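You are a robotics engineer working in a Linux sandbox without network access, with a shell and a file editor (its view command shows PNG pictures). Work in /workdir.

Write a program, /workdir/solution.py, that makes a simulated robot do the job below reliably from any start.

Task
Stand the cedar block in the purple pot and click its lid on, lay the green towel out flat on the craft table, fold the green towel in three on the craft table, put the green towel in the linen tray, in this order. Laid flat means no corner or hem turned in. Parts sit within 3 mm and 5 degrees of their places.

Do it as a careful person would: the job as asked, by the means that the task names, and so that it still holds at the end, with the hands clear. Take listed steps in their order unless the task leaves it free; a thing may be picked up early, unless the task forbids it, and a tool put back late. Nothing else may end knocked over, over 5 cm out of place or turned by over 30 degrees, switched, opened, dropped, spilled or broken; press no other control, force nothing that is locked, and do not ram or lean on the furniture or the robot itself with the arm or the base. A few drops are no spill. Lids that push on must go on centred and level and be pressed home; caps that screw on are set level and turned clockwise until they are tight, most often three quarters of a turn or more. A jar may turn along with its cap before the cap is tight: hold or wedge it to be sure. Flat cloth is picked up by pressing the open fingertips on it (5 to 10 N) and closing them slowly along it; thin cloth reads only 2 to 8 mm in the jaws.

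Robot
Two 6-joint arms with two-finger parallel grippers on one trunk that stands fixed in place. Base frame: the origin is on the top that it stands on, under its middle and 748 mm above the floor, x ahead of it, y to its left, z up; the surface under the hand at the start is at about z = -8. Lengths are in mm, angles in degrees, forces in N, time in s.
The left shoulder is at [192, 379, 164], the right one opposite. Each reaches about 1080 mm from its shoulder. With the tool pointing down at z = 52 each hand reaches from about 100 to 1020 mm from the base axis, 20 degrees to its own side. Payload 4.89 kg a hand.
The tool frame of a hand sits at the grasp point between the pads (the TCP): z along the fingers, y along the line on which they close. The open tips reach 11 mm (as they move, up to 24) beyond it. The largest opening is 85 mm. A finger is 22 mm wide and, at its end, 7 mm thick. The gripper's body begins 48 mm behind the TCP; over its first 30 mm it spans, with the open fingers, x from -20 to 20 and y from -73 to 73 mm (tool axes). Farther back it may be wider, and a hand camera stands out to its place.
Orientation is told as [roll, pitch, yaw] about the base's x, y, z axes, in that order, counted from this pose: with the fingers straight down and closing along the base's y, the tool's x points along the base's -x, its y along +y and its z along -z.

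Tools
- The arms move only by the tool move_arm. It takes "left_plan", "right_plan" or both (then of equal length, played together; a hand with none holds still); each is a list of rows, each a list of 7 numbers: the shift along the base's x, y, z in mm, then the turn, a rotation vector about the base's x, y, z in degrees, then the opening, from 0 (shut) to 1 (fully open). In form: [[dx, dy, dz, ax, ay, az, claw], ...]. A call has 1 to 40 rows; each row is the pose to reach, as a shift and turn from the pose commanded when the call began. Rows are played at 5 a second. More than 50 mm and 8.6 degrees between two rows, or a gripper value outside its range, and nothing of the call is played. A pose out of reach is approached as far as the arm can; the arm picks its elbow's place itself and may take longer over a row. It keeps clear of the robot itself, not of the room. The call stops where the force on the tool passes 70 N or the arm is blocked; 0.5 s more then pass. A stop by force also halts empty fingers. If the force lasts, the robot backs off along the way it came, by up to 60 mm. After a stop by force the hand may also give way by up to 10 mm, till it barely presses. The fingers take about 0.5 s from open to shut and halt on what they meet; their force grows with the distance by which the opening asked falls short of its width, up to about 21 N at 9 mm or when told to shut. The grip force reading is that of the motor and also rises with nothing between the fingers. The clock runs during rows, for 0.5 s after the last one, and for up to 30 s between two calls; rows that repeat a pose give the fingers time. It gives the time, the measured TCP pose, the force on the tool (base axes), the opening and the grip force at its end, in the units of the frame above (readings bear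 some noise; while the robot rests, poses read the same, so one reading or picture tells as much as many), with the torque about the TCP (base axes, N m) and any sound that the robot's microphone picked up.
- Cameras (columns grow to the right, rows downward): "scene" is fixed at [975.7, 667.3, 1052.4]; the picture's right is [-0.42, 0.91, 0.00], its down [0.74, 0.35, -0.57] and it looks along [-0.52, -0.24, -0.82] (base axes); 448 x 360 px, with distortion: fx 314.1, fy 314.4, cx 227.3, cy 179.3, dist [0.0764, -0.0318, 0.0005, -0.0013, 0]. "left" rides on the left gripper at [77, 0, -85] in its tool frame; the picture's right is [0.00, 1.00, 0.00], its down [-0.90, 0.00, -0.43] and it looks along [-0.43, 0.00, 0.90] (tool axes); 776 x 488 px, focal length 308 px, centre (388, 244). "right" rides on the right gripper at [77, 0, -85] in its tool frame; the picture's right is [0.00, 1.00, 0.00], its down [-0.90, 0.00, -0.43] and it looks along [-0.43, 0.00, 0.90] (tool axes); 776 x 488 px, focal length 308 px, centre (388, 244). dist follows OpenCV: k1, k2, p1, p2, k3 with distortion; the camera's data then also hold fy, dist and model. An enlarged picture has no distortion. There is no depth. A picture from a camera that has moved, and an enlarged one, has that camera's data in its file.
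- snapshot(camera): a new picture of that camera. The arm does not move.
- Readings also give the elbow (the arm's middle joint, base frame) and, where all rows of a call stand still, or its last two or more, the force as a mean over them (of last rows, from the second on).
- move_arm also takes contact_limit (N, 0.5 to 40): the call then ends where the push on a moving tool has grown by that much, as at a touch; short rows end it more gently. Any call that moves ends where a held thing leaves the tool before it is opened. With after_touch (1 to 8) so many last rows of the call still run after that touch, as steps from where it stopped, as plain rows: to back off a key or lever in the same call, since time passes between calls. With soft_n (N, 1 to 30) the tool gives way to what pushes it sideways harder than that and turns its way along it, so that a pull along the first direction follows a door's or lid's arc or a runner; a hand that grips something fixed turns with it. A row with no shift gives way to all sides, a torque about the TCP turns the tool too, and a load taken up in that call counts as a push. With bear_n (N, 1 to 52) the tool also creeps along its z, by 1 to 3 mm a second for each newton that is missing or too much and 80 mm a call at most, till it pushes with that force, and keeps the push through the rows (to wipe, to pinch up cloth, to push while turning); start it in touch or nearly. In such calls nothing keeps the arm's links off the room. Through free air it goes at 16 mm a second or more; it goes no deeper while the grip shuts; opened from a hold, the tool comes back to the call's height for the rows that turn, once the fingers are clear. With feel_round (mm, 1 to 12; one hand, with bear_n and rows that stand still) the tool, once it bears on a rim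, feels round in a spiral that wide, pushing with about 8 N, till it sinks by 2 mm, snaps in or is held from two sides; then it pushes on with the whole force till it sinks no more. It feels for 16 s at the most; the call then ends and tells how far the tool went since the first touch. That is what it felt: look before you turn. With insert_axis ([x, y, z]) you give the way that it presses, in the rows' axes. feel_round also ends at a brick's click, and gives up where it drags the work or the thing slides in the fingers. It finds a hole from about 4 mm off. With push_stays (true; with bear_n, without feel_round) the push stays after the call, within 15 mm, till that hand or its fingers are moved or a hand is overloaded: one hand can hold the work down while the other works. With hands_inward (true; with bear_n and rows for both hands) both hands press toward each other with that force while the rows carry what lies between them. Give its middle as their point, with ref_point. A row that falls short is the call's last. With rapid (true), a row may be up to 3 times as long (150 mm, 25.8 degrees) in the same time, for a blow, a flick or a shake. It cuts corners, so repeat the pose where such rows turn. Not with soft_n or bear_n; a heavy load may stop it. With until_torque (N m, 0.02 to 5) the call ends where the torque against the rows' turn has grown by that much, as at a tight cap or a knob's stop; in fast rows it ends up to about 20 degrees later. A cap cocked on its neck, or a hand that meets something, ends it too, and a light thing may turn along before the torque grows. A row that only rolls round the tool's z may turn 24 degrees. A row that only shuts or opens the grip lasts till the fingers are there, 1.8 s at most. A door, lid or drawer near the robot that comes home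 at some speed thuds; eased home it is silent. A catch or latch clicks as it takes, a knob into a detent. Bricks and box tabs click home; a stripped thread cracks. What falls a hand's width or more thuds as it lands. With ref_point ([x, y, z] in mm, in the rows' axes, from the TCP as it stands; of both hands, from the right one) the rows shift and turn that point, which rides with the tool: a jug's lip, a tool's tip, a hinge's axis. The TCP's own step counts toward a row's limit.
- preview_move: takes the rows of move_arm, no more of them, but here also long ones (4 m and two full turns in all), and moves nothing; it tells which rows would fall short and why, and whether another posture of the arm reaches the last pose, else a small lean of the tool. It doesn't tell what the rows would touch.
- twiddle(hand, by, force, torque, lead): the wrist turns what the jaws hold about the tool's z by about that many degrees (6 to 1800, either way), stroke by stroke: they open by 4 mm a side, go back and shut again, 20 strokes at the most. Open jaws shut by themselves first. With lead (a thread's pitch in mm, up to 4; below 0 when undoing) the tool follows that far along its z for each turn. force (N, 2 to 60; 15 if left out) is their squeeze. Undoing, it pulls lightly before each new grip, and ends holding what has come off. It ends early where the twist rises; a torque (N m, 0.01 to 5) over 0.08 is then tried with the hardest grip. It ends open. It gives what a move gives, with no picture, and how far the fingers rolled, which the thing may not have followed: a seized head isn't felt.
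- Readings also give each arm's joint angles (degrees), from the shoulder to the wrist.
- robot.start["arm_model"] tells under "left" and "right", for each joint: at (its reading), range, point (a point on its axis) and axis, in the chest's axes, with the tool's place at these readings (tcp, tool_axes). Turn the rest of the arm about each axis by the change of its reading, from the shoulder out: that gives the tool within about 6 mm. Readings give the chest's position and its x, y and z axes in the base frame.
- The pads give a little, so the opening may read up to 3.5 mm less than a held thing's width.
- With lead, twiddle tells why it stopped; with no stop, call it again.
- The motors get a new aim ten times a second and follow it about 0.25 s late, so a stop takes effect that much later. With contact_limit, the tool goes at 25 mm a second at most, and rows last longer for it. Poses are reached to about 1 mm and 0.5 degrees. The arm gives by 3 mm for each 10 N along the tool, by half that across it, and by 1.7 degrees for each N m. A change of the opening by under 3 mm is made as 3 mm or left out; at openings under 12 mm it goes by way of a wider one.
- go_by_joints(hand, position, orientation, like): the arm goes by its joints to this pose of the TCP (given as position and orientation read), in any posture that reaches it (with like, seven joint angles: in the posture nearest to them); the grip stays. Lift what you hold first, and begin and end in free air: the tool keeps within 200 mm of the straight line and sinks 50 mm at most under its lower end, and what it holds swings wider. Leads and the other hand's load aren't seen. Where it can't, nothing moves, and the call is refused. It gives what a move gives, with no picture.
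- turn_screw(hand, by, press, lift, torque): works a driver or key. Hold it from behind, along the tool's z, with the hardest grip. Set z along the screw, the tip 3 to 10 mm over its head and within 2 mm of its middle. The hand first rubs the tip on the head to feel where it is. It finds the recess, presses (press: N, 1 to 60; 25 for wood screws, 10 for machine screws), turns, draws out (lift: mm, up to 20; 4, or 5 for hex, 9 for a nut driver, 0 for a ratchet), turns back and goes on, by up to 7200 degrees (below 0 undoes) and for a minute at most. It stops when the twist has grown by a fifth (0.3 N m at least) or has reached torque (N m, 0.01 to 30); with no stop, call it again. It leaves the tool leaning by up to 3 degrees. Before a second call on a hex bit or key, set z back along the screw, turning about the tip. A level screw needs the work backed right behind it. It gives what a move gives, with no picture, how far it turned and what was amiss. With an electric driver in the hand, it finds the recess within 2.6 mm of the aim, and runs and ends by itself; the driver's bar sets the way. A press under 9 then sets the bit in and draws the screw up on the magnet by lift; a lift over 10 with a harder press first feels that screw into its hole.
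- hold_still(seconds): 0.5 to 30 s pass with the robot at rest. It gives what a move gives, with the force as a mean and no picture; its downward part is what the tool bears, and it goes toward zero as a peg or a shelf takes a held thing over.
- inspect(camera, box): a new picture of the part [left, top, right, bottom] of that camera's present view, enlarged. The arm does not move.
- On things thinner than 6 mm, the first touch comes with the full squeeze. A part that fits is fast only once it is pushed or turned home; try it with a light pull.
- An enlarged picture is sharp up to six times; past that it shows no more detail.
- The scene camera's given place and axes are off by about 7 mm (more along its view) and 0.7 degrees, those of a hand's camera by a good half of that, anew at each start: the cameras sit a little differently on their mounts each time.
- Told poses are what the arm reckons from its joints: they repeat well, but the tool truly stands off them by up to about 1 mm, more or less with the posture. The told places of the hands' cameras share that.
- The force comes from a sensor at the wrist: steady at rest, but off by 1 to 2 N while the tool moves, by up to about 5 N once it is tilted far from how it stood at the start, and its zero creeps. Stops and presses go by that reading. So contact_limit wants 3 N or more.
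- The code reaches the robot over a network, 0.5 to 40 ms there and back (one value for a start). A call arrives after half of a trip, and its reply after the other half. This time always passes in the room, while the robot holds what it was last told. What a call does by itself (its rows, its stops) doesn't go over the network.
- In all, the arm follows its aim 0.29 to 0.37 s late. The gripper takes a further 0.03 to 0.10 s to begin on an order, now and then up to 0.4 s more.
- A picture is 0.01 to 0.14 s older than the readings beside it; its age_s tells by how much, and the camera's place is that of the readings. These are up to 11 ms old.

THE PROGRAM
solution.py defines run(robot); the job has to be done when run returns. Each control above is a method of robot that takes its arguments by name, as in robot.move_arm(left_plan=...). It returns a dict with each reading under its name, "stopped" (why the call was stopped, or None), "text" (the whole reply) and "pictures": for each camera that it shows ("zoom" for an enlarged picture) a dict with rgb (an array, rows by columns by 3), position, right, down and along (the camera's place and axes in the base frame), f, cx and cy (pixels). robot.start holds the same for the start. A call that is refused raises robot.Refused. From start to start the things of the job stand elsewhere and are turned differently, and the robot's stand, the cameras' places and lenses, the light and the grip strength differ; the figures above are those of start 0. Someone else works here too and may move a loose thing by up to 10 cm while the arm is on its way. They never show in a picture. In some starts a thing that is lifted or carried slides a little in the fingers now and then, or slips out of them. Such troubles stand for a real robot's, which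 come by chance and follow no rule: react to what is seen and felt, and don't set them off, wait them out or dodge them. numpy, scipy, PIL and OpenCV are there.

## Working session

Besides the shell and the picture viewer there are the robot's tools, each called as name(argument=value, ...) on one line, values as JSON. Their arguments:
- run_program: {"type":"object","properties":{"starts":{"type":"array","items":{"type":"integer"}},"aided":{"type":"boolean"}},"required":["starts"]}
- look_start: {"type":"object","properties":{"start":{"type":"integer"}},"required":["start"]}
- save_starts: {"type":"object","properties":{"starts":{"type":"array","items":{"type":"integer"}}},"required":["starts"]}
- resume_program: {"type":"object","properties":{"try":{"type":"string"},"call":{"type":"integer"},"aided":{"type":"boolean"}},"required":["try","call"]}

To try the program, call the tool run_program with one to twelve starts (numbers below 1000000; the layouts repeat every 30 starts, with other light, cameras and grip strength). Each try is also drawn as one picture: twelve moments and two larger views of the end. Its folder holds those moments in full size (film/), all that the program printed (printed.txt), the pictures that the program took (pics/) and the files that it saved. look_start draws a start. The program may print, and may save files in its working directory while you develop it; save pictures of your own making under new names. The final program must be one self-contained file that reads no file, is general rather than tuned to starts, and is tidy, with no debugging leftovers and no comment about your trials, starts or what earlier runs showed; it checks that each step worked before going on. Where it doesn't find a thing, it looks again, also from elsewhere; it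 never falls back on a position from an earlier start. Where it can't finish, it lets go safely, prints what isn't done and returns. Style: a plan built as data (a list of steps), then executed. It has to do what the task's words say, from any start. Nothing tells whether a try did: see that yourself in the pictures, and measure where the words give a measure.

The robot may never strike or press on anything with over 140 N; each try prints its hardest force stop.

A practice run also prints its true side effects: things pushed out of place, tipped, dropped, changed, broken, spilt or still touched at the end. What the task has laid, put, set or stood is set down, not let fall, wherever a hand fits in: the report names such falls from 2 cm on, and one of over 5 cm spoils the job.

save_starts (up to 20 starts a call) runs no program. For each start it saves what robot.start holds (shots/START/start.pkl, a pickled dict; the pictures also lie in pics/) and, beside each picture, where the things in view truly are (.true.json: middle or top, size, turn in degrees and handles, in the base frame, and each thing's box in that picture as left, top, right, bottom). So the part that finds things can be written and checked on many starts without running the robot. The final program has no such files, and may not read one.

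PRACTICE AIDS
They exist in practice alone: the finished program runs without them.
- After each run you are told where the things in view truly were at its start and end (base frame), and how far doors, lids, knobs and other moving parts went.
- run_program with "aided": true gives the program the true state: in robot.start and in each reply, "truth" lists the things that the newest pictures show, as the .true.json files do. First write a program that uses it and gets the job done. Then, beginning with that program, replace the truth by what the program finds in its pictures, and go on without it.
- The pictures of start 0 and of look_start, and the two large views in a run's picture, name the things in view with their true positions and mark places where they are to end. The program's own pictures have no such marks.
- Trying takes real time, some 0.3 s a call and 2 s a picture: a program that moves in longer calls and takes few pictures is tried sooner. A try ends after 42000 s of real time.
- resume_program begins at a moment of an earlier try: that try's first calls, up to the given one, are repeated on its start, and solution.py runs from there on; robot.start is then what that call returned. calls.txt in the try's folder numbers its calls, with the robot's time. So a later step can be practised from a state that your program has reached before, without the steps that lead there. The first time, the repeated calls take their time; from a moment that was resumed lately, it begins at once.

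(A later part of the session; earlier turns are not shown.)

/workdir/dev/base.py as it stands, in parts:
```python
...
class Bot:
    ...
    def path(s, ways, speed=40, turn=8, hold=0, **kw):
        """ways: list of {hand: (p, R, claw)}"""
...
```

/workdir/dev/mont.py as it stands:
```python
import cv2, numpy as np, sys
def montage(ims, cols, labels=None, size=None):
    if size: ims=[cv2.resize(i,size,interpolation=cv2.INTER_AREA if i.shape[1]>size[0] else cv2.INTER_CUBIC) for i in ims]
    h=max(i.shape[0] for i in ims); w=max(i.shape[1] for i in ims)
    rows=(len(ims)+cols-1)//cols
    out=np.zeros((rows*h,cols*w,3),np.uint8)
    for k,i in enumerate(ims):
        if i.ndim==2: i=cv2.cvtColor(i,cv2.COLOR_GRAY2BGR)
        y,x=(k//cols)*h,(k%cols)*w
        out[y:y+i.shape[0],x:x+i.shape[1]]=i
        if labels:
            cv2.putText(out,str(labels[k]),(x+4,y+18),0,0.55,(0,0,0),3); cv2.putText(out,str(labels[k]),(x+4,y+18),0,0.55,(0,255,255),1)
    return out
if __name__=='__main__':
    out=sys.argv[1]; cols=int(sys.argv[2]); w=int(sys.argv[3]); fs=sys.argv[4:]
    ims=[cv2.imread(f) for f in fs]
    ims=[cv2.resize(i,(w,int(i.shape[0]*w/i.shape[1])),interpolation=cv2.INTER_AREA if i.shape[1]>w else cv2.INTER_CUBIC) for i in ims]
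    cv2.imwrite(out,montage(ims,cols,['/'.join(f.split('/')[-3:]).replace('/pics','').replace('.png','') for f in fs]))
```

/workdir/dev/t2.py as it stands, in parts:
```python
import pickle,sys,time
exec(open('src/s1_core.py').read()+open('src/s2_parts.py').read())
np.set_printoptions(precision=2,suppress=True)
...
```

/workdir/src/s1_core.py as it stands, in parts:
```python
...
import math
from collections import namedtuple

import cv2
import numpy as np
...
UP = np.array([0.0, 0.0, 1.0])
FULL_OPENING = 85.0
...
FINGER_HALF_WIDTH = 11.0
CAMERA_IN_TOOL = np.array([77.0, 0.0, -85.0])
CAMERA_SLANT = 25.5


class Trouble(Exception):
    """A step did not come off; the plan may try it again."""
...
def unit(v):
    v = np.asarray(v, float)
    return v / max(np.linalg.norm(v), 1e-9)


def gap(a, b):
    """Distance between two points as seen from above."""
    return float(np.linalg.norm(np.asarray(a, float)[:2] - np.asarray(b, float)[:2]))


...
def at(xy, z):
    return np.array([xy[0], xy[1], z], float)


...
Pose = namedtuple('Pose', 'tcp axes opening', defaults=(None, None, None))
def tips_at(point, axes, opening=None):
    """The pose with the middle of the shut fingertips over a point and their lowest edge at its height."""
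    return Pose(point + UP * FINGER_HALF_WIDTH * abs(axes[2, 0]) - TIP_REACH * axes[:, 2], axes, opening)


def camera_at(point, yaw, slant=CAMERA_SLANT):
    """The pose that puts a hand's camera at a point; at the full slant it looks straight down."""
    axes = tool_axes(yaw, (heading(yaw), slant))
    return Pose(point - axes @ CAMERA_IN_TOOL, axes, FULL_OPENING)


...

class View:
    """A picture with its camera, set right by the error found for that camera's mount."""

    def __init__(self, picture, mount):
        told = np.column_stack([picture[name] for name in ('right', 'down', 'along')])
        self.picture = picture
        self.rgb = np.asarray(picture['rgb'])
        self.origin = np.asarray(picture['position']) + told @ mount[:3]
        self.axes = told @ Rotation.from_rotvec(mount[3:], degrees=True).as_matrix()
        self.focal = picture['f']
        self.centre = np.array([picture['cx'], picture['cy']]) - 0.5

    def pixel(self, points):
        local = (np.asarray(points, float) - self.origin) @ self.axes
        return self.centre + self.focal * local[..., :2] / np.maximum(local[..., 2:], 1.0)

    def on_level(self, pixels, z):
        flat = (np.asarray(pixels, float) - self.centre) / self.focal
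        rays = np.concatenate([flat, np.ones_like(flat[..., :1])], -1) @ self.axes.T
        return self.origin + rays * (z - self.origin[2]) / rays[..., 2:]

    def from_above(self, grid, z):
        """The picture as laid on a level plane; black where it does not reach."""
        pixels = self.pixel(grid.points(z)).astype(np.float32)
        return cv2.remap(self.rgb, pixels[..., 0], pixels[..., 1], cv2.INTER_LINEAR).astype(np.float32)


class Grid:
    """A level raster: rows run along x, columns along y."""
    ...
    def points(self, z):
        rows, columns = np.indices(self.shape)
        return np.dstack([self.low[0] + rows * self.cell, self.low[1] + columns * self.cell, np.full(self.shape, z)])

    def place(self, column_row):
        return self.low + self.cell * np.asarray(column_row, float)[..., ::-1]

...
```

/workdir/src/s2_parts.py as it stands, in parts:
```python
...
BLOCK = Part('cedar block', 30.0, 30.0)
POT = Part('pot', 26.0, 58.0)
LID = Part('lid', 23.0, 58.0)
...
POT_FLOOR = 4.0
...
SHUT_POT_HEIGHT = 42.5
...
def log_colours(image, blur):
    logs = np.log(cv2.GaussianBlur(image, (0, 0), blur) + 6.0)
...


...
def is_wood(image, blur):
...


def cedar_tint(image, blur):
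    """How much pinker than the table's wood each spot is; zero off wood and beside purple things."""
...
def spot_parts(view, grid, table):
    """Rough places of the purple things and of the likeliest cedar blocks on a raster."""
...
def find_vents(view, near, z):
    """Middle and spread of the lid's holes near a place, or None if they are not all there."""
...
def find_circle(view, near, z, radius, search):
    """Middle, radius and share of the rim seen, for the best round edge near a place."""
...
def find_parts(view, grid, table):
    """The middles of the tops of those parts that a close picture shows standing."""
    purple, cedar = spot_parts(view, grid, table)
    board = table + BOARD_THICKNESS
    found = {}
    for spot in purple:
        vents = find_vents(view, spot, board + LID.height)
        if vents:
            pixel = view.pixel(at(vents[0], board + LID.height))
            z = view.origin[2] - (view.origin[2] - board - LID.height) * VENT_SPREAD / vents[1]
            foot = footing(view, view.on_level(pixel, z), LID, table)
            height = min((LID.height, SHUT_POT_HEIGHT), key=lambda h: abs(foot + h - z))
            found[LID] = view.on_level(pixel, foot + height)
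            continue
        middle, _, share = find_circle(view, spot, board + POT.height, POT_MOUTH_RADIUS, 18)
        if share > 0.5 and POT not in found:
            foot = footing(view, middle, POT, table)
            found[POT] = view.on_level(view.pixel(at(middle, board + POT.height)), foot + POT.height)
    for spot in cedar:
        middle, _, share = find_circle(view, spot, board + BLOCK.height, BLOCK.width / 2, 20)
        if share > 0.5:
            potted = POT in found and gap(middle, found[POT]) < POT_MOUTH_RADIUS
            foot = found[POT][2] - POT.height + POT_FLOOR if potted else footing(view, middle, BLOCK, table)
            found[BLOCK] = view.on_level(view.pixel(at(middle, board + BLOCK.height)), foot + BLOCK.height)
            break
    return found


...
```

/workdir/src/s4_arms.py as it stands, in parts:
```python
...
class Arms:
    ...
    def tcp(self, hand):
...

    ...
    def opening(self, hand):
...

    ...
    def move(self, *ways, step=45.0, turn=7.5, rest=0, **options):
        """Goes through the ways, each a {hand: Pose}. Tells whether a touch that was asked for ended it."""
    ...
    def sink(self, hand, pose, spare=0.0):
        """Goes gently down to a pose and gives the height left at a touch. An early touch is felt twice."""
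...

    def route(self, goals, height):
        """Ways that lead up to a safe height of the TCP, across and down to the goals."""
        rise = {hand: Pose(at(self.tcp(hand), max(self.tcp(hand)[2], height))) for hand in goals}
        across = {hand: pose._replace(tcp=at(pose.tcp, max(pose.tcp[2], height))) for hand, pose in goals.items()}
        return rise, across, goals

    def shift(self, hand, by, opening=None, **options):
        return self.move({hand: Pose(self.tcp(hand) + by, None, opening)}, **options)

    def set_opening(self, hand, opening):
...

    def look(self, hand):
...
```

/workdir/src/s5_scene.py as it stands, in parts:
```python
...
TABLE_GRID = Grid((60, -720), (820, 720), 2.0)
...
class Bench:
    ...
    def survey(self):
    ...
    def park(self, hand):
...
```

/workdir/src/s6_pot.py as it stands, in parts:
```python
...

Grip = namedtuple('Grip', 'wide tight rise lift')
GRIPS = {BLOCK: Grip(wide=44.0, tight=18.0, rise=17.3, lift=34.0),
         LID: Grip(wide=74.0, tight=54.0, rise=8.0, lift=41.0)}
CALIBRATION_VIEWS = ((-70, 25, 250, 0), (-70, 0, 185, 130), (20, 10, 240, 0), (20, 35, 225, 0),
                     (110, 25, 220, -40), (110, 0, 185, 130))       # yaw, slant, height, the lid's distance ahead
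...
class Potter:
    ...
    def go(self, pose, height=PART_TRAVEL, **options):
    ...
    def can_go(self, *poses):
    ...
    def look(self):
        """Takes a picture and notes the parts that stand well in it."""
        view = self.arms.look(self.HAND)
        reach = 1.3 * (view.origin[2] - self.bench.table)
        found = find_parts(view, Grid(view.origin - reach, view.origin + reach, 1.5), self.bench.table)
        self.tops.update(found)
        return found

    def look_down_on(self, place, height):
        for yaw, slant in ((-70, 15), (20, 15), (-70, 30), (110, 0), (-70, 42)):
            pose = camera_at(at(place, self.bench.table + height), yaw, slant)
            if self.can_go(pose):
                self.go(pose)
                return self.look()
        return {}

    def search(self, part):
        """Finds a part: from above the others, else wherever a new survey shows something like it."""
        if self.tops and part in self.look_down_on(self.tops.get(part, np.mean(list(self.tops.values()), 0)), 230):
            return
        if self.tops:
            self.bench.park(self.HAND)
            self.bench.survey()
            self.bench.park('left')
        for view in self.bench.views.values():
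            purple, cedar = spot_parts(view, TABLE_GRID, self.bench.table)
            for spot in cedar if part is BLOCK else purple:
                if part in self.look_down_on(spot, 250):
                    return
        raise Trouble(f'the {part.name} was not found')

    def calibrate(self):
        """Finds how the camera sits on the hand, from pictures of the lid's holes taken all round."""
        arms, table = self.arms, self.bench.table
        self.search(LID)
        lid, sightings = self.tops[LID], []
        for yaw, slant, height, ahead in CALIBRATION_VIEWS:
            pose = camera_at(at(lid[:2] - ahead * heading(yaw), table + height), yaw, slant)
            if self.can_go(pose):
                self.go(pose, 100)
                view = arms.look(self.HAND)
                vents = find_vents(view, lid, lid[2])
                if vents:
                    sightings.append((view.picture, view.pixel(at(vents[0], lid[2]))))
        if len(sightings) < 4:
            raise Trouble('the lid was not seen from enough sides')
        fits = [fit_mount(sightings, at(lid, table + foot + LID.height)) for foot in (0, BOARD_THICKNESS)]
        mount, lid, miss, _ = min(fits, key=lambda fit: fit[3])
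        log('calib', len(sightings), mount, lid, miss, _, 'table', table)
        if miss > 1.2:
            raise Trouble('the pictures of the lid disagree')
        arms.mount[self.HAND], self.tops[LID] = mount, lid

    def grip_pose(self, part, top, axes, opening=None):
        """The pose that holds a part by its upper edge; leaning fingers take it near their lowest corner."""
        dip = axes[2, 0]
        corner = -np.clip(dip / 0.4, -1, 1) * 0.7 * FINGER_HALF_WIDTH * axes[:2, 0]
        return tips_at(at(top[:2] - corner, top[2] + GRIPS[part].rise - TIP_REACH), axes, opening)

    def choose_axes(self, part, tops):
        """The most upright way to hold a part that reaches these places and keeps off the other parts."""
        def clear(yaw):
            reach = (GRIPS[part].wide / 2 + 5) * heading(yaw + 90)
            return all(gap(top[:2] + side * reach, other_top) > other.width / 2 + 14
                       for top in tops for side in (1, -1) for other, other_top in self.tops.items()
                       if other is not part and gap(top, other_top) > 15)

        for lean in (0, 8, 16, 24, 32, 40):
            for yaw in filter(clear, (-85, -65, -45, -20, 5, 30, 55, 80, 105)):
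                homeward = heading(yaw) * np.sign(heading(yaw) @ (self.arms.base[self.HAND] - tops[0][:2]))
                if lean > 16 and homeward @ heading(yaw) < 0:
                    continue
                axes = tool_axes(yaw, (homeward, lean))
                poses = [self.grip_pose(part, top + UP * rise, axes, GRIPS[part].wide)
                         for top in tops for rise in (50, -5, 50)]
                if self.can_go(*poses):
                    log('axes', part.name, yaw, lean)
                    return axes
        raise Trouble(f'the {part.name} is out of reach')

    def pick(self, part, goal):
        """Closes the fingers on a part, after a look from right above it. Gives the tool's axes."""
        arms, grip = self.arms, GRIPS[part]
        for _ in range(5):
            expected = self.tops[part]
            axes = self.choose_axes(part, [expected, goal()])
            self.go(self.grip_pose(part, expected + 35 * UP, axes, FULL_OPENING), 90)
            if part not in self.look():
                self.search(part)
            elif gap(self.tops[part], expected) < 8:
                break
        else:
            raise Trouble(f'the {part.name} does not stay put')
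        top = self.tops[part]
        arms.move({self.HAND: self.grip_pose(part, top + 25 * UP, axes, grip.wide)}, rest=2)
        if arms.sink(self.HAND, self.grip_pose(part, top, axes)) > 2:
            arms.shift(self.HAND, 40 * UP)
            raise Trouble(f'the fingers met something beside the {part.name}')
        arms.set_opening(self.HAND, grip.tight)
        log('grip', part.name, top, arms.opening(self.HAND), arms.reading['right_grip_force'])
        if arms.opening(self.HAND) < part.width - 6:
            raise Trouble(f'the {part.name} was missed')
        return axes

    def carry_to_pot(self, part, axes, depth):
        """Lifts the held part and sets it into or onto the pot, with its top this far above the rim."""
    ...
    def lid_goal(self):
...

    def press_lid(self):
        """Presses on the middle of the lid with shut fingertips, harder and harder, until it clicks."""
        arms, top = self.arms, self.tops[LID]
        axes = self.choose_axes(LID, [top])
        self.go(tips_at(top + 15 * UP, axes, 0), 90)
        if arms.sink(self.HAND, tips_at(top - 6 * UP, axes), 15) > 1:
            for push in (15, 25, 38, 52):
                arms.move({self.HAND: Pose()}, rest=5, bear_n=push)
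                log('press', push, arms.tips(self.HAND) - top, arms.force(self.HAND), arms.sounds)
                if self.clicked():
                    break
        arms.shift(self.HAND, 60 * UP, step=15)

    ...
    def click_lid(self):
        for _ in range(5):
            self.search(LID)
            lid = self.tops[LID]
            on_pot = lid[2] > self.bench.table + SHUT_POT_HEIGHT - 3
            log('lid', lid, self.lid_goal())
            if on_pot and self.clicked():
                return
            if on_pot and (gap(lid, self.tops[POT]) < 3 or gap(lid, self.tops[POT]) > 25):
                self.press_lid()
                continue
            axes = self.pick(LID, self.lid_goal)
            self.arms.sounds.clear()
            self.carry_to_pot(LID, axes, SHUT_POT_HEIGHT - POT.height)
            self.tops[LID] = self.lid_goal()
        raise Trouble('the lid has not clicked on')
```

```bash
cd /workdir && for s in 130 137 152 151; do sed -n '/grip cedar/,$p' runs/016_start$s/log.txt | head -12 | cut -c1-170; echo; done; cat runs/016_start158/log.txt runs/016_start159/log.txt | head -12 | cut -c1-170; ls runs/016_start158/pics runs/016_start159/pics runs/016_start130/pics | grep png | tr '\n' ' '
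```

```text
#68 t67 w56 grip cedar block [290.4 509.6  30.2] 29.70 40.80
#69 t68 w58       moved cedar block [290. 510.  15.] [290. 510.  50.] 0
#70 t70 w60       moved cedar block [290. 510.  50.] [293. 357.  50.] 0
#71 t70 w61 held cedar block [292.6 356.   64.4] ([292.1 357.4], 14.76, 0.57) pot [287.  413.1  26.2] [287.7 412.8  26.2]
#72 t72 w62       moved cedar block [293. 357.  50.] [286. 414.  49.] 1
#73 t76 w66       moved cedar block [286. 414.  49.] [288. 414.  20.] 0
#73 t76 w66 lowered 0.90 [ 0.5 -0.2  1.1]
#74 t77 w67       moved cedar block [288. 414.  20.] [287. 413.  19.] 0
#75 t78 w69       moved moth guard pot [288. 413.  13.] [287. 412.  48.] 0
#75 t78 w69       moved cedar block [287. 413.  19.] [287. 413.  54.] 0
#77 t80 w71       moved moth guard pot [287. 412.  48.] [258. 383.  26.] 29
#77 t80 w71       moved cedar block [287. 413.  54.] [ 44. 540.   9.] 90

#86 t73 w65 grip cedar block [292.1 499.4  30.8] 30.00 20.80
#87 t74 w67       moved cedar block [291. 500.  15.] [291. 500.  50.] 0
#88 t77 w69       moved cedar block [291. 500.  50.] [282. 364.  49.] 0
#89 t77 w69 held cedar block [282.4 364.   64.7] ([282.6 364.7], 14.62, 0.52) pot [274.9 421.6  26.8] [277.5 421.4  26.8]
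#90 t78 w70       moved cedar block [282. 364.  49.] [274. 422.  49.] 0
#91 t82 w74       moved cedar block [274. 422.  49.] [274. 422.  19.] 0
#91 t82 w74 lowered 0.10 [-1.1  0.   0.6]
#92 t83 w75       moved moth guard pot [277. 421.  13.] [275. 420.  14.] 0
#93 t84 w76       moved moth guard pot [275. 420.  14.] [275. 420.  49.] 0
#93 t84 w76       moved cedar block [274. 422.  19.] [273. 422.  55.] 0
#95 t86 w78       moved moth guard pot [275. 420.  49.] [233. 393.  18.] 9
#95 t86 w78       moved cedar block [273. 422.  55.] [242. 394.  22.] 9

#36 t46 w48 grip cedar block [225.1 388.3  28.8] 29.90 31.20
#37 t47 w50       moved cedar block [222. 390.  20.] [222. 391.  60.] 0
#38 t49 w53       moved cedar block [222. 391.  60.] [258. 284.  60.] 0
#39 t49 w53 held cedar block [260.9 281.8  68.7] ([261.4 281.3], 14.87, 0.73) pot [220.1 321.4  30.8] [220.1 321.6  30.8]
#40 t51 w55       moved cedar block [258. 284.  60.] [217. 324.  60.] 0
#41 t54 w60       moved cedar block [217. 324.  60.] [217. 324.  31.] 0
#41 t54 w60 lowered 1.20 [ 0.1 -0.2  1.3]
#42 t56 w61       moved cedar block [217. 324.  31.] [219. 327.  24.] 0
#46 t60 w65 block off [-0.9  5.6  8. ]
#58 t60 w67 axes cedar block -45 8
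#63 t67 w75       moved moth guard pot [220. 321.  18.] [212. 331.  18.] 0
#63 t67 w75       moved cedar block [219. 327.  24.] [220. 328.  25.] 1

#39 t47 w40 grip cedar block [280.4 294.3  29. ] 29.50 24.40
#40 t48 w41       moved cedar block [280. 297.  20.] [280. 297.  60.] 0
#41 t51 w44       moved cedar block [280. 297.  60.] [272. 139.  60.] 0
#42 t51 w45 held cedar block [271.8 136.1  68.6] ([271.8 134.3], 14.85, 0.80) pot [266.5 193.   31. ] [266.7 192.6  31. ]
#43 t52 w46       moved cedar block [272. 139.  60.] [266. 196.  60.] 1
#44 t56 w50       moved cedar block [266. 196.  60.] [266. 196.  28.] 0
#44 t56 w50 lowered -1.60 [-0.1 -1.   3.8]
#45 t57 w53       moved moth guard pot [267. 193.  18.] [264. 193.  18.] 0
#45 t57 w53       moved cedar block [266. 196.  28.] [265. 196.  24.] 0
#49 t61 w56 block off [0.7 3.3 8. ]
#50 t61 w56 axes cedar block -85 0
#55 t68 w62 grip cedar block [265.2 196.7  39. ] 29.50 24.90

#0 t0 w0 depth 14.00
#29 t34 w29 calib 6 [ 0.1  0.4 -1.3 -0.1 -0.  -0.2] [299.9 216.3  22.8] 0.11 0.45 table -6.00
#51 t60 w52 axes cedar block -85 0
#57 t65 w57    REACH right hand out of reach, approached as far as the arm can: row 1 (row 1: joint 3 at its end (1 is at the shoulder); short by 8.0 mm and 0.0 degrees)
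#57 t65 w57 TROUBLE stand_block a pose was out of reach
#60 t67 w59    REACH right hand out of reach, approached as far as the arm can: row 1 (row 1: joint 3 at its end (1 is at the shoulder); short by 16.0 mm and 0.0 degrees)
#60 t67 w59 END {cedar block: ([30. 78.  2.], 0), vented lid: ([ -1. -84.  -1.], 0)}
#60 t67 w59    T ((302, 38, -3), (323, -43, -3), (424, -93, 23), (554, 159, 9)) 0.34 67.00
#0 t0 w0 depth 10.00
#5 t7 w6       moved long divider [ 502. -372. -119.] [ 499. -414. -119.] 0
#6 t10 w9       moved long divider [ 499. -414. -119.] [ 502. -372. -119.] 0
#6 t10 w9       moved long divider [ 502. -372. -119.] [ 499. -414. -119.] 0
000_left.png 000_right.png 000_scene.png 002_left.png 003_right.png 014_right.png 017_right.png 020_right.png 024_right.png 027_right.png 032_right.png 036_right.png 039_right.png 043_left.png 044_right.png 049_right.png 052_right.png 074_right.png 081_right.png 090_right.png 093_right.png 097_left.png 098_right.png 103_right.png 111_right.png 115_right.png 118_right.png 122_right.png 125_right.png 128_right.png 129_right.png 145_left.png 146_right.png 151_right.png 154_right.png 155_right.png 000_left.png 000_right.png 000_scene.png 002_left.png 003_right.png 013_right.png 017_right.png 020_right.png 024_right.png 027_right.png 031_right.png 034_right.png 039_right.png 042_right.png 046_left.png 047_right.png 052_right.png 055_right.png 058_right.png 062_right.png 065_right.png 067_right.png 000_left.png 000_right.png 000_scene.png 002_left.png 003_right.png 013_right.png 017_right.png 020_right.png 024_right.png 027_right.png 031_right.png 034_right.png 038_right.png 041_right.png 045_left.png 046_right.png 051_right.png 054_right.png 058_right.png 063_right.png 067_right.png 070_right.png 074_right.png 077_right.png 078_right.png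 085_right.png 088_right.png 092_left.png 093_right.png 098_right.png 103_right.png 107_right.png 110_right.png 114_right.png 121_right.png 130_right.png 134_right.png 137_right.png 144_right.png 152_right.png 162_right.png 
```

```bash
cd /workdir && python3 - <<'E'
s=open('src/s1_core.py').read()
s=s.replace('''class View:
''','''def balanced(rgb):
    """The picture with brightness and colour cast evened out, going by the table's wood."""
    rgb = np.asarray(rgb, np.float32)
    sample = rgb[:int(0.6 * len(rgb)):4, ::4].reshape(-1, 3)
    red, green, blue = sample.T
    wood = sample[(red > 1.1 * green) & (green > 1.12 * blue) & (green < 2.2 * blue) & (red > 70)]
    return rgb * (WOOD_COLOUR / np.median(wood, 0)) if len(wood) > 0.05 * len(sample) else rgb


class View:
''')
s=s.replace("self.rgb = np.asarray(picture['rgb'])\n        self.origin","self.origin")
s=s.replace('''    def pixel(self, points):''','''    @cached_property
    def rgb(self):
        return balanced(self.picture['rgb'])

    def pixel(self, points):''')
s=s.replace("from collections import namedtuple\n","from collections import namedtuple\nfrom functools import cached_property\n")
s=s.replace("CAMERA_SLANT = 25.5\n","CAMERA_SLANT = 25.5\nWOOD_COLOUR = np.array([170, 124, 86], np.float32)\n")
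s=s.replace("cv2.INTER_LINEAR).astype(np.float32)","cv2.INTER_LINEAR)")
open('src/s1_core.py','w').write(s)
E
cat > dev/lib.py <<'E'
import glob,json,sys,re,os
sys.path.insert(0,'/workdir/dev')
from mont import montage
for f in sorted(glob.glob('/workdir/src/s[0-8]*.py')): exec(open(f).read())
def log(*a): pass
def save(*a): pass
np.set_printoptions(precision=1,suppress=True,linewidth=200)
def load(f,mount=None):
    p=json.load(open(f[:-3]+'json')); p={k:np.array(v) if isinstance(v,list) else v for k,v in p.items()}
    p['rgb']=cv2.imread(f)[:,:,::-1].copy()
    if mount is None:
        mount=np.zeros(6)
        lg=os.path.dirname(f)+'/../log.txt'
        if 'right' in f and os.path.exists(lg):
            m=re.search(r'calib \d \[([^\]]*)\]',open(lg).read())
            if m: mount=np.array(m.group(1).split(),float)
    return View(p,mount)
def table_of(d):
    return float(re.search(r'table (-?[\d.]+)',open(d+'/log.txt').read()).group(1))
def u8(im): return np.clip(im,0,255).astype(np.uint8)[...,::-1].copy()
E
cat > dev/t3.py <<'E'
exec(open('dev/lib.py').read())
ims=[];lab=[]
for s,ns in ((158,(31,34,52,67)),(159,(31,34,51,58)),(151,(31,34)),(152,(30,33,34))):
    d=f'runs/016_start{s}'; zt=table_of(d)
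    for n in ns:
        f=f'{d}/pics/{n:03d}_right.png'
        if not os.path.exists(f): continue
        v=load(f); g=Grid([150,130],[420,470],1.5); im=v.from_above(g,zt+25)
        print(s,n,spot_parts(v,g,zt),{k.name:x for k,x in find_parts(v,g,zt).items()})
        r,gg,b=log_colours(im,1)
        ims+= [u8(im),u8(np.dstack([cedar_tint(im,1)*1000,is_wood(im,1)*80,(r-b)*200]))]; lab+=[f'{s} {n}','']
cv2.imwrite('view/a.png',montage(ims,8,lab))
E
python3 dev/t3.py
```

```text
158 31 ([array([298.5, 217. ]), array([301.5, 299.5])], [array([324. , 368.5])]) {'lid': array([299.6, 216.4,  23. ]), 'pot': array([301.4, 300.7,  26. ])}
158 34 ([array([298.5, 217. ]), array([300., 304.])], [array([328.5, 362.5]), array([327. , 401.5]), array([261., 286.])]) {'lid': array([299.8, 216.3,  23. ]), 'pot': array([301.5, 301. ,  26. ]), 'cedar block': array([331.5, 378.5,  30. ])}
158 52 ([], []) {}
158 67 ([], []) {}
159 31 ([array([277.5, 269.5]), array([279., 184.])], [array([273. , 353.5])]) {'pot': array([277.2, 269.7,  28.1]), 'lid': array([278.7, 184.8,  25.1]), 'cedar block': array([276.1, 348.3,  32.1])}
159 34 ([array([279., 184.]), array([279., 265.])], [array([279., 334.]), array([277.5, 373. ])]) {'lid': array([278.9, 184.5,  25.1]), 'pot': array([277.4, 268.5,  28.1])}
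159 51 ([], []) {}
159 58 ([], []) {}
152 30 ([array([196.5, 227.5]), array([220.5, 323.5])], [array([225., 379.]), array([220.5, 418. ])]) {'lid': array([195.9, 228.3,  27.8]), 'pot': array([220.1, 323.1,  30.8])}
152 34 ([array([220.5, 320.5])], [array([223.5, 385. ])]) {'pot': array([220.1, 321.5,  30.8]), 'cedar block': array([222.5, 390.5,  34.8])}
```

View /workdir/view/a.png

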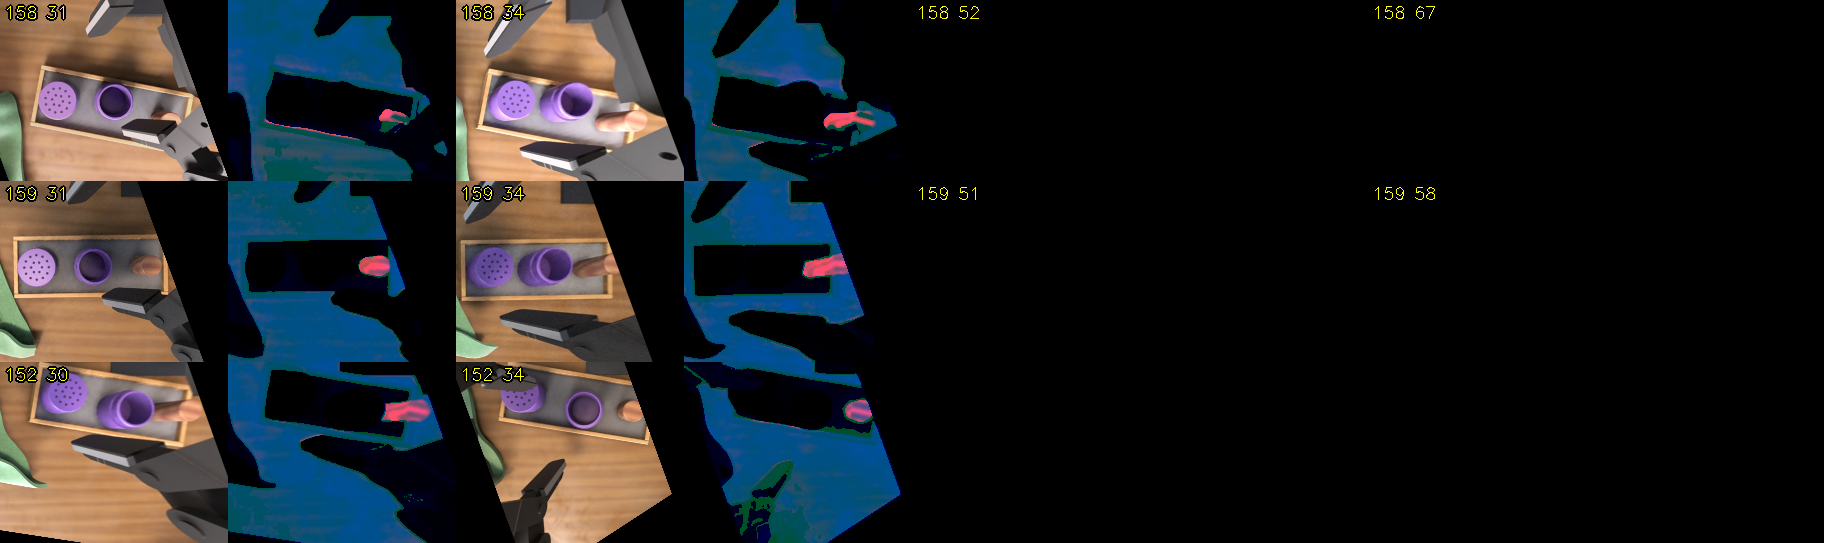

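```bash
cd /workdir && python3 - <<'E'
s=open('src/s4_arms.py').read()
a=s.index("    def route(self"); b=s.index("    def shift(")
s=s[:a]+'''    def raised(self, hand, point, height):
        """A point lifted to a height at least; near the end of the arm's reach it is also drawn in."""
        rise = max(0.0, height - point[2])
        out = point[:2] - self.base[hand]
        return at(point[:2] - unit(out) * np.clip(np.linalg.norm(out) - 840, 0, 0.4 * rise), point[2] + rise)

    def route(self, goals, height):
        """Ways that lead up to a safe height of the TCP, across and down to the goals."""
        return ({hand: Pose(self.raised(hand, self.tcp(hand), height)) for hand in goals},
                {hand: pose._replace(tcp=self.raised(hand, pose.tcp, height)) for hand, pose in goals.items()},
                goals)

'''+s[b:]
open('src/s4_arms.py','w').write(s)

s=open('src/s2_parts.py').read()
s=s.replace("""        if share > 0.5:
            potted""","""        if share > 0.5 and gap(middle, spot) < 20:
            potted""")
open('src/s2_parts.py','w').write(s)

s=open('src/s6_pot.py').read()
s=s.replace("""Grip = namedtuple('Grip', 'wide tight rise lift')
GRIPS = {BLOCK: Grip(wide=44.0, tight=18.0, rise=17.3, lift=34.0),
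         LID: Grip(wide=74.0, tight=54.0, rise=8.0, lift=41.0)}
""","""Grip = namedtuple('Grip', 'wide tight depth lift seat')     # seat: the part's top above the pot's rim
GRIPS = {BLOCK: Grip(wide=44.0, tight=22.0, depth=7.0, lift=34.0, seat=POT_FLOOR + BLOCK.height - POT.height),
         LID: Grip(wide=74.0, tight=53.0, depth=16.0, lift=41.0, seat=SHUT_POT_HEIGHT - POT.height)}
""")
a=s.index("    def look_down_on"); b=s.index("    def calibrate")
s=s[:a]+'''    def look_down_on(self, place, height):
        for yaw, slant in ((0, 20), (-45, 20), (-70, 15), (-70, 30), (60, 10), (-70, 42)):
            pose = camera_at(at(place, self.bench.table + height), yaw, slant)
            if self.can_go(pose):
                self.go(pose)
                return self.look()
        return {}

    def search(self, part):
        """Finds a part: where it or the others were last seen, else wherever a survey shows its like."""
        if self.tops:
            near = self.tops.get(part, self.tops.get(POT, self.tops.get(LID)))
            for height in (185, 290):
                found = self.look_down_on(near, height)
                if part in found:
                    return found
            self.bench.park(self.HAND)
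            self.bench.survey()
            self.bench.park('left')
        for view in self.bench.views.values():
            purple, cedar = spot_parts(view, TABLE_GRID, self.bench.table)
            for spot in cedar if part is BLOCK else purple:
                found = self.look_down_on(spot, 230) if self.bench.on_table(spot) else {}
                if part in found:
                    return found
        raise Trouble(f'the {part.name} was not found')

'''+s[b:]
s=s.replace("""        self.tops.update(found)
        return found
""","""        found = {part: top for part, top in found.items() if self.bench.on_table(top)}
        self.tops.update(found)
        return found
""")
a=s.index("    def grip_pose"); b=s.index("    def choose_axes")
s=s[:a]+'''    def grip_pose(self, part, top, axes, opening=None):
        """The pose that holds a part by its upper edge; leaning fingers take it deeper, near their low corner."""
        dip = axes[2, 0]
        corner = -dip * FINGER_HALF_WIDTH * axes[:2, 0]
        return tips_at(at(top[:2] - corner, top[2] - GRIPS[part].depth - 8 * abs(dip)), axes, opening)

'''+s[b:]
a=s.index("    def pick(self"); b=s.index("    def press_lid")
s=s[:a]+'''    def seat(self, part):
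        """Where the middle of a part's top belongs."""
        return self.tops[POT] + GRIPS[part].seat * UP

    def pick(self, part):
        """Closes the fingers on a part, after a last look from right above it. Gives the tool's axes."""
        arms, grip = self.arms, GRIPS[part]
        for _ in range(5):
            expected = self.tops[part]
            axes = self.choose_axes(part, [expected, self.seat(part)])
            self.go(self.grip_pose(part, expected + 38 * UP, axes, FULL_OPENING), 90)
            if part not in self.look():
                self.search(part)
            elif gap(self.tops[part], expected) < 8:
                break
        else:
            raise Trouble(f'the {part.name} does not stay put')
        top = self.tops[part]
        arms.move({self.HAND: self.grip_pose(part, top + 25 * UP, axes, grip.wide)}, rest=2)
        if arms.sink(self.HAND, self.grip_pose(part, top, axes)) > 4:
            raise Trouble(f'the fingers met something beside the {part.name}')
        arms.set_opening(self.HAND, grip.tight)
        log('grip', part.name, top, arms.opening(self.HAND), arms.reading['right_grip_force'])
        if arms.opening(self.HAND) < part.width - 4.5:
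            raise Trouble(f'the {part.name} was missed')
        return axes

    def put_on_pot(self, part):
        """Takes a part and sets it into or onto the pot. If it shifts in the grip, it goes back to its place."""
        arms, hand = self.arms, self.HAND
        axes = self.pick(part)
        home = arms.tcp(hand)
        offset = home - self.tops[part]
        offset -= axes[:, 1] * (offset @ axes[:, 1])
        level = self.tops[POT][2] - POT.height + GRIPS[part].lift + part.height + offset[2]
        if gap(self.tops[part], self.tops[POT]) < 12:
            level = home[2] + (3 if part is BLOCK else 12)
            arms.move({hand: Pose(at(home, level))}, step=4)
            steady = True
        else:
            arms.move({hand: Pose(at(home, level))}, step=8)
            steady = self.approach_pot(part, axes, offset)
        if steady:
            seat = self.seat(part) + offset
            arms.move({hand: Pose(at(seat, level), axes)}, step=15, rest=1)
            over_rim = tips_at(self.tops[POT] + 0.3 * UP, axes).tcp[2]
            arms.sink(hand, Pose(at(seat, max(seat[2] - 3, over_rim) if part is BLOCK else seat[2] - 3), axes), 5)
            log('lowered', arms.tcp(hand) - seat)
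            steady = arms.tcp(hand)[2] - seat[2] < 10
        if not steady:
            log('putting back')
            arms.move({hand: Pose(at(arms.tcp(hand), level))}, {hand: Pose(at(home, level), axes)}, step=15)
            arms.sink(hand, Pose(home - 2 * UP, axes), 4)
        arms.set_opening(hand, part.width + 7)
        arms.shift(hand, 35 * UP, step=12)
        if steady:
            self.tops[part] = self.seat(part)

    def approach_pot(self, part, axes, offset):
        """Carries a part to beside the pot for a last look. Tells whether both are where they should be."""
        arms, hand = self.arms, self.HAND
        for aside in (42, 42, 70, 42):
            expected = self.tops[POT]
            beside = expected[:2] + offset[:2] - (part.width / 2 + aside) * unit(axes[:2, 0])
            arms.move({hand: Pose(at(beside, arms.tcp(hand)[2]), axes)}, step=15, rest=1)
            view = arms.look(hand)
            found = find_parts(view, Grid(expected - 150, expected + 150, 1.5), self.bench.table)
            log('pot', found.get(POT), expected)
            if POT in found and gap(found[POT], expected) < 4:
                held = arms.tcp(hand) - offset
                seen = (find_vents(view, held, held[2]) if part is LID
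                        else find_circle(view, held, held[2], part.width / 2, 10))
                log('held', part.name, held, seen)
                return seen is not None and gap(seen[0], held) < 3.5
            self.tops[POT] = found.get(POT, expected)
        return False

    def block_is_centred(self):
        """Looks straight down into the pot."""
        for _ in range(3):
            expected = self.tops.get(POT)
            found = self.search(POT)
            if expected is not None and gap(found[POT], expected) < 10:
                break
        if BLOCK in found:
            log('block off', found[BLOCK] - found[POT])
        return BLOCK in found and gap(found[BLOCK], found[POT]) < 1.4

    def stand_block(self):
        for _ in range(7):
            if self.block_is_centred():
                return
            if BLOCK not in self.tops or gap(self.tops[BLOCK], self.tops[POT]) > 12:
                pot = self.tops[POT]
                self.search(BLOCK)
                self.tops[POT] = pot
            self.put_on_pot(BLOCK)
        raise Trouble('the block does not stand in the middle of the pot')

'''+s[b:]
s=s.replace("""            axes = self.pick(LID, self.lid_goal)
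            self.arms.sounds.clear()
            self.carry_to_pot(LID, axes, SHUT_POT_HEIGHT - POT.height)
            self.tops[LID] = self.lid_goal()
""","""            if not on_pot:
                self.stand_block()
            self.arms.sounds.clear()
            self.put_on_pot(LID)
""").replace("self.lid_goal()","self.seat(LID)")
# keep the straight-down measure of the pot unless it has moved
s=s.replace("""        self.tops.update(found)
        return found
""","""        for part, top in found.items():
            moved = part not in self.tops or gap(top, self.tops[part]) > 4
            if moved or part is not POT or gap(top, view.origin) < 15:
                self.tops[part] = top
        return found
""").replace("""            if BLOCK not in self.tops or gap(self.tops[BLOCK], self.tops[POT]) > 12:
                pot = self.tops[POT]
                self.search(BLOCK)
                self.tops[POT] = pot
""","""            if BLOCK not in self.tops:
                self.search(BLOCK)
""").replace('''"""Takes a picture and notes the parts that stand well in it."""''','''"""Takes a picture and notes the parts in it. The pot is measured best from straight above."""''')
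open('src/s6_pot.py','w').write(s)
E
cat > dev/t4.py <<'E'
exec(open('dev/lib.py').read())
ims=[];lab=[]
for d in sorted(glob.glob('runs/016_*')):
    zt=table_of(d); g=TABLE_GRID
    a=load(d+'/pics/002_left.png').from_above(g,zt); b=load(d+'/pics/003_right.png').from_above(g,zt)
    im=np.where((g.points(0)[...,1]>-30)[...,None],a,b)
    ims.append(u8(im)); lab.append(d[-3:])
cv2.imwrite('view/a.png',montage(ims,3,lab,(600,317)))
E
python3 dev/t4.py
```

```text
(no output)
```

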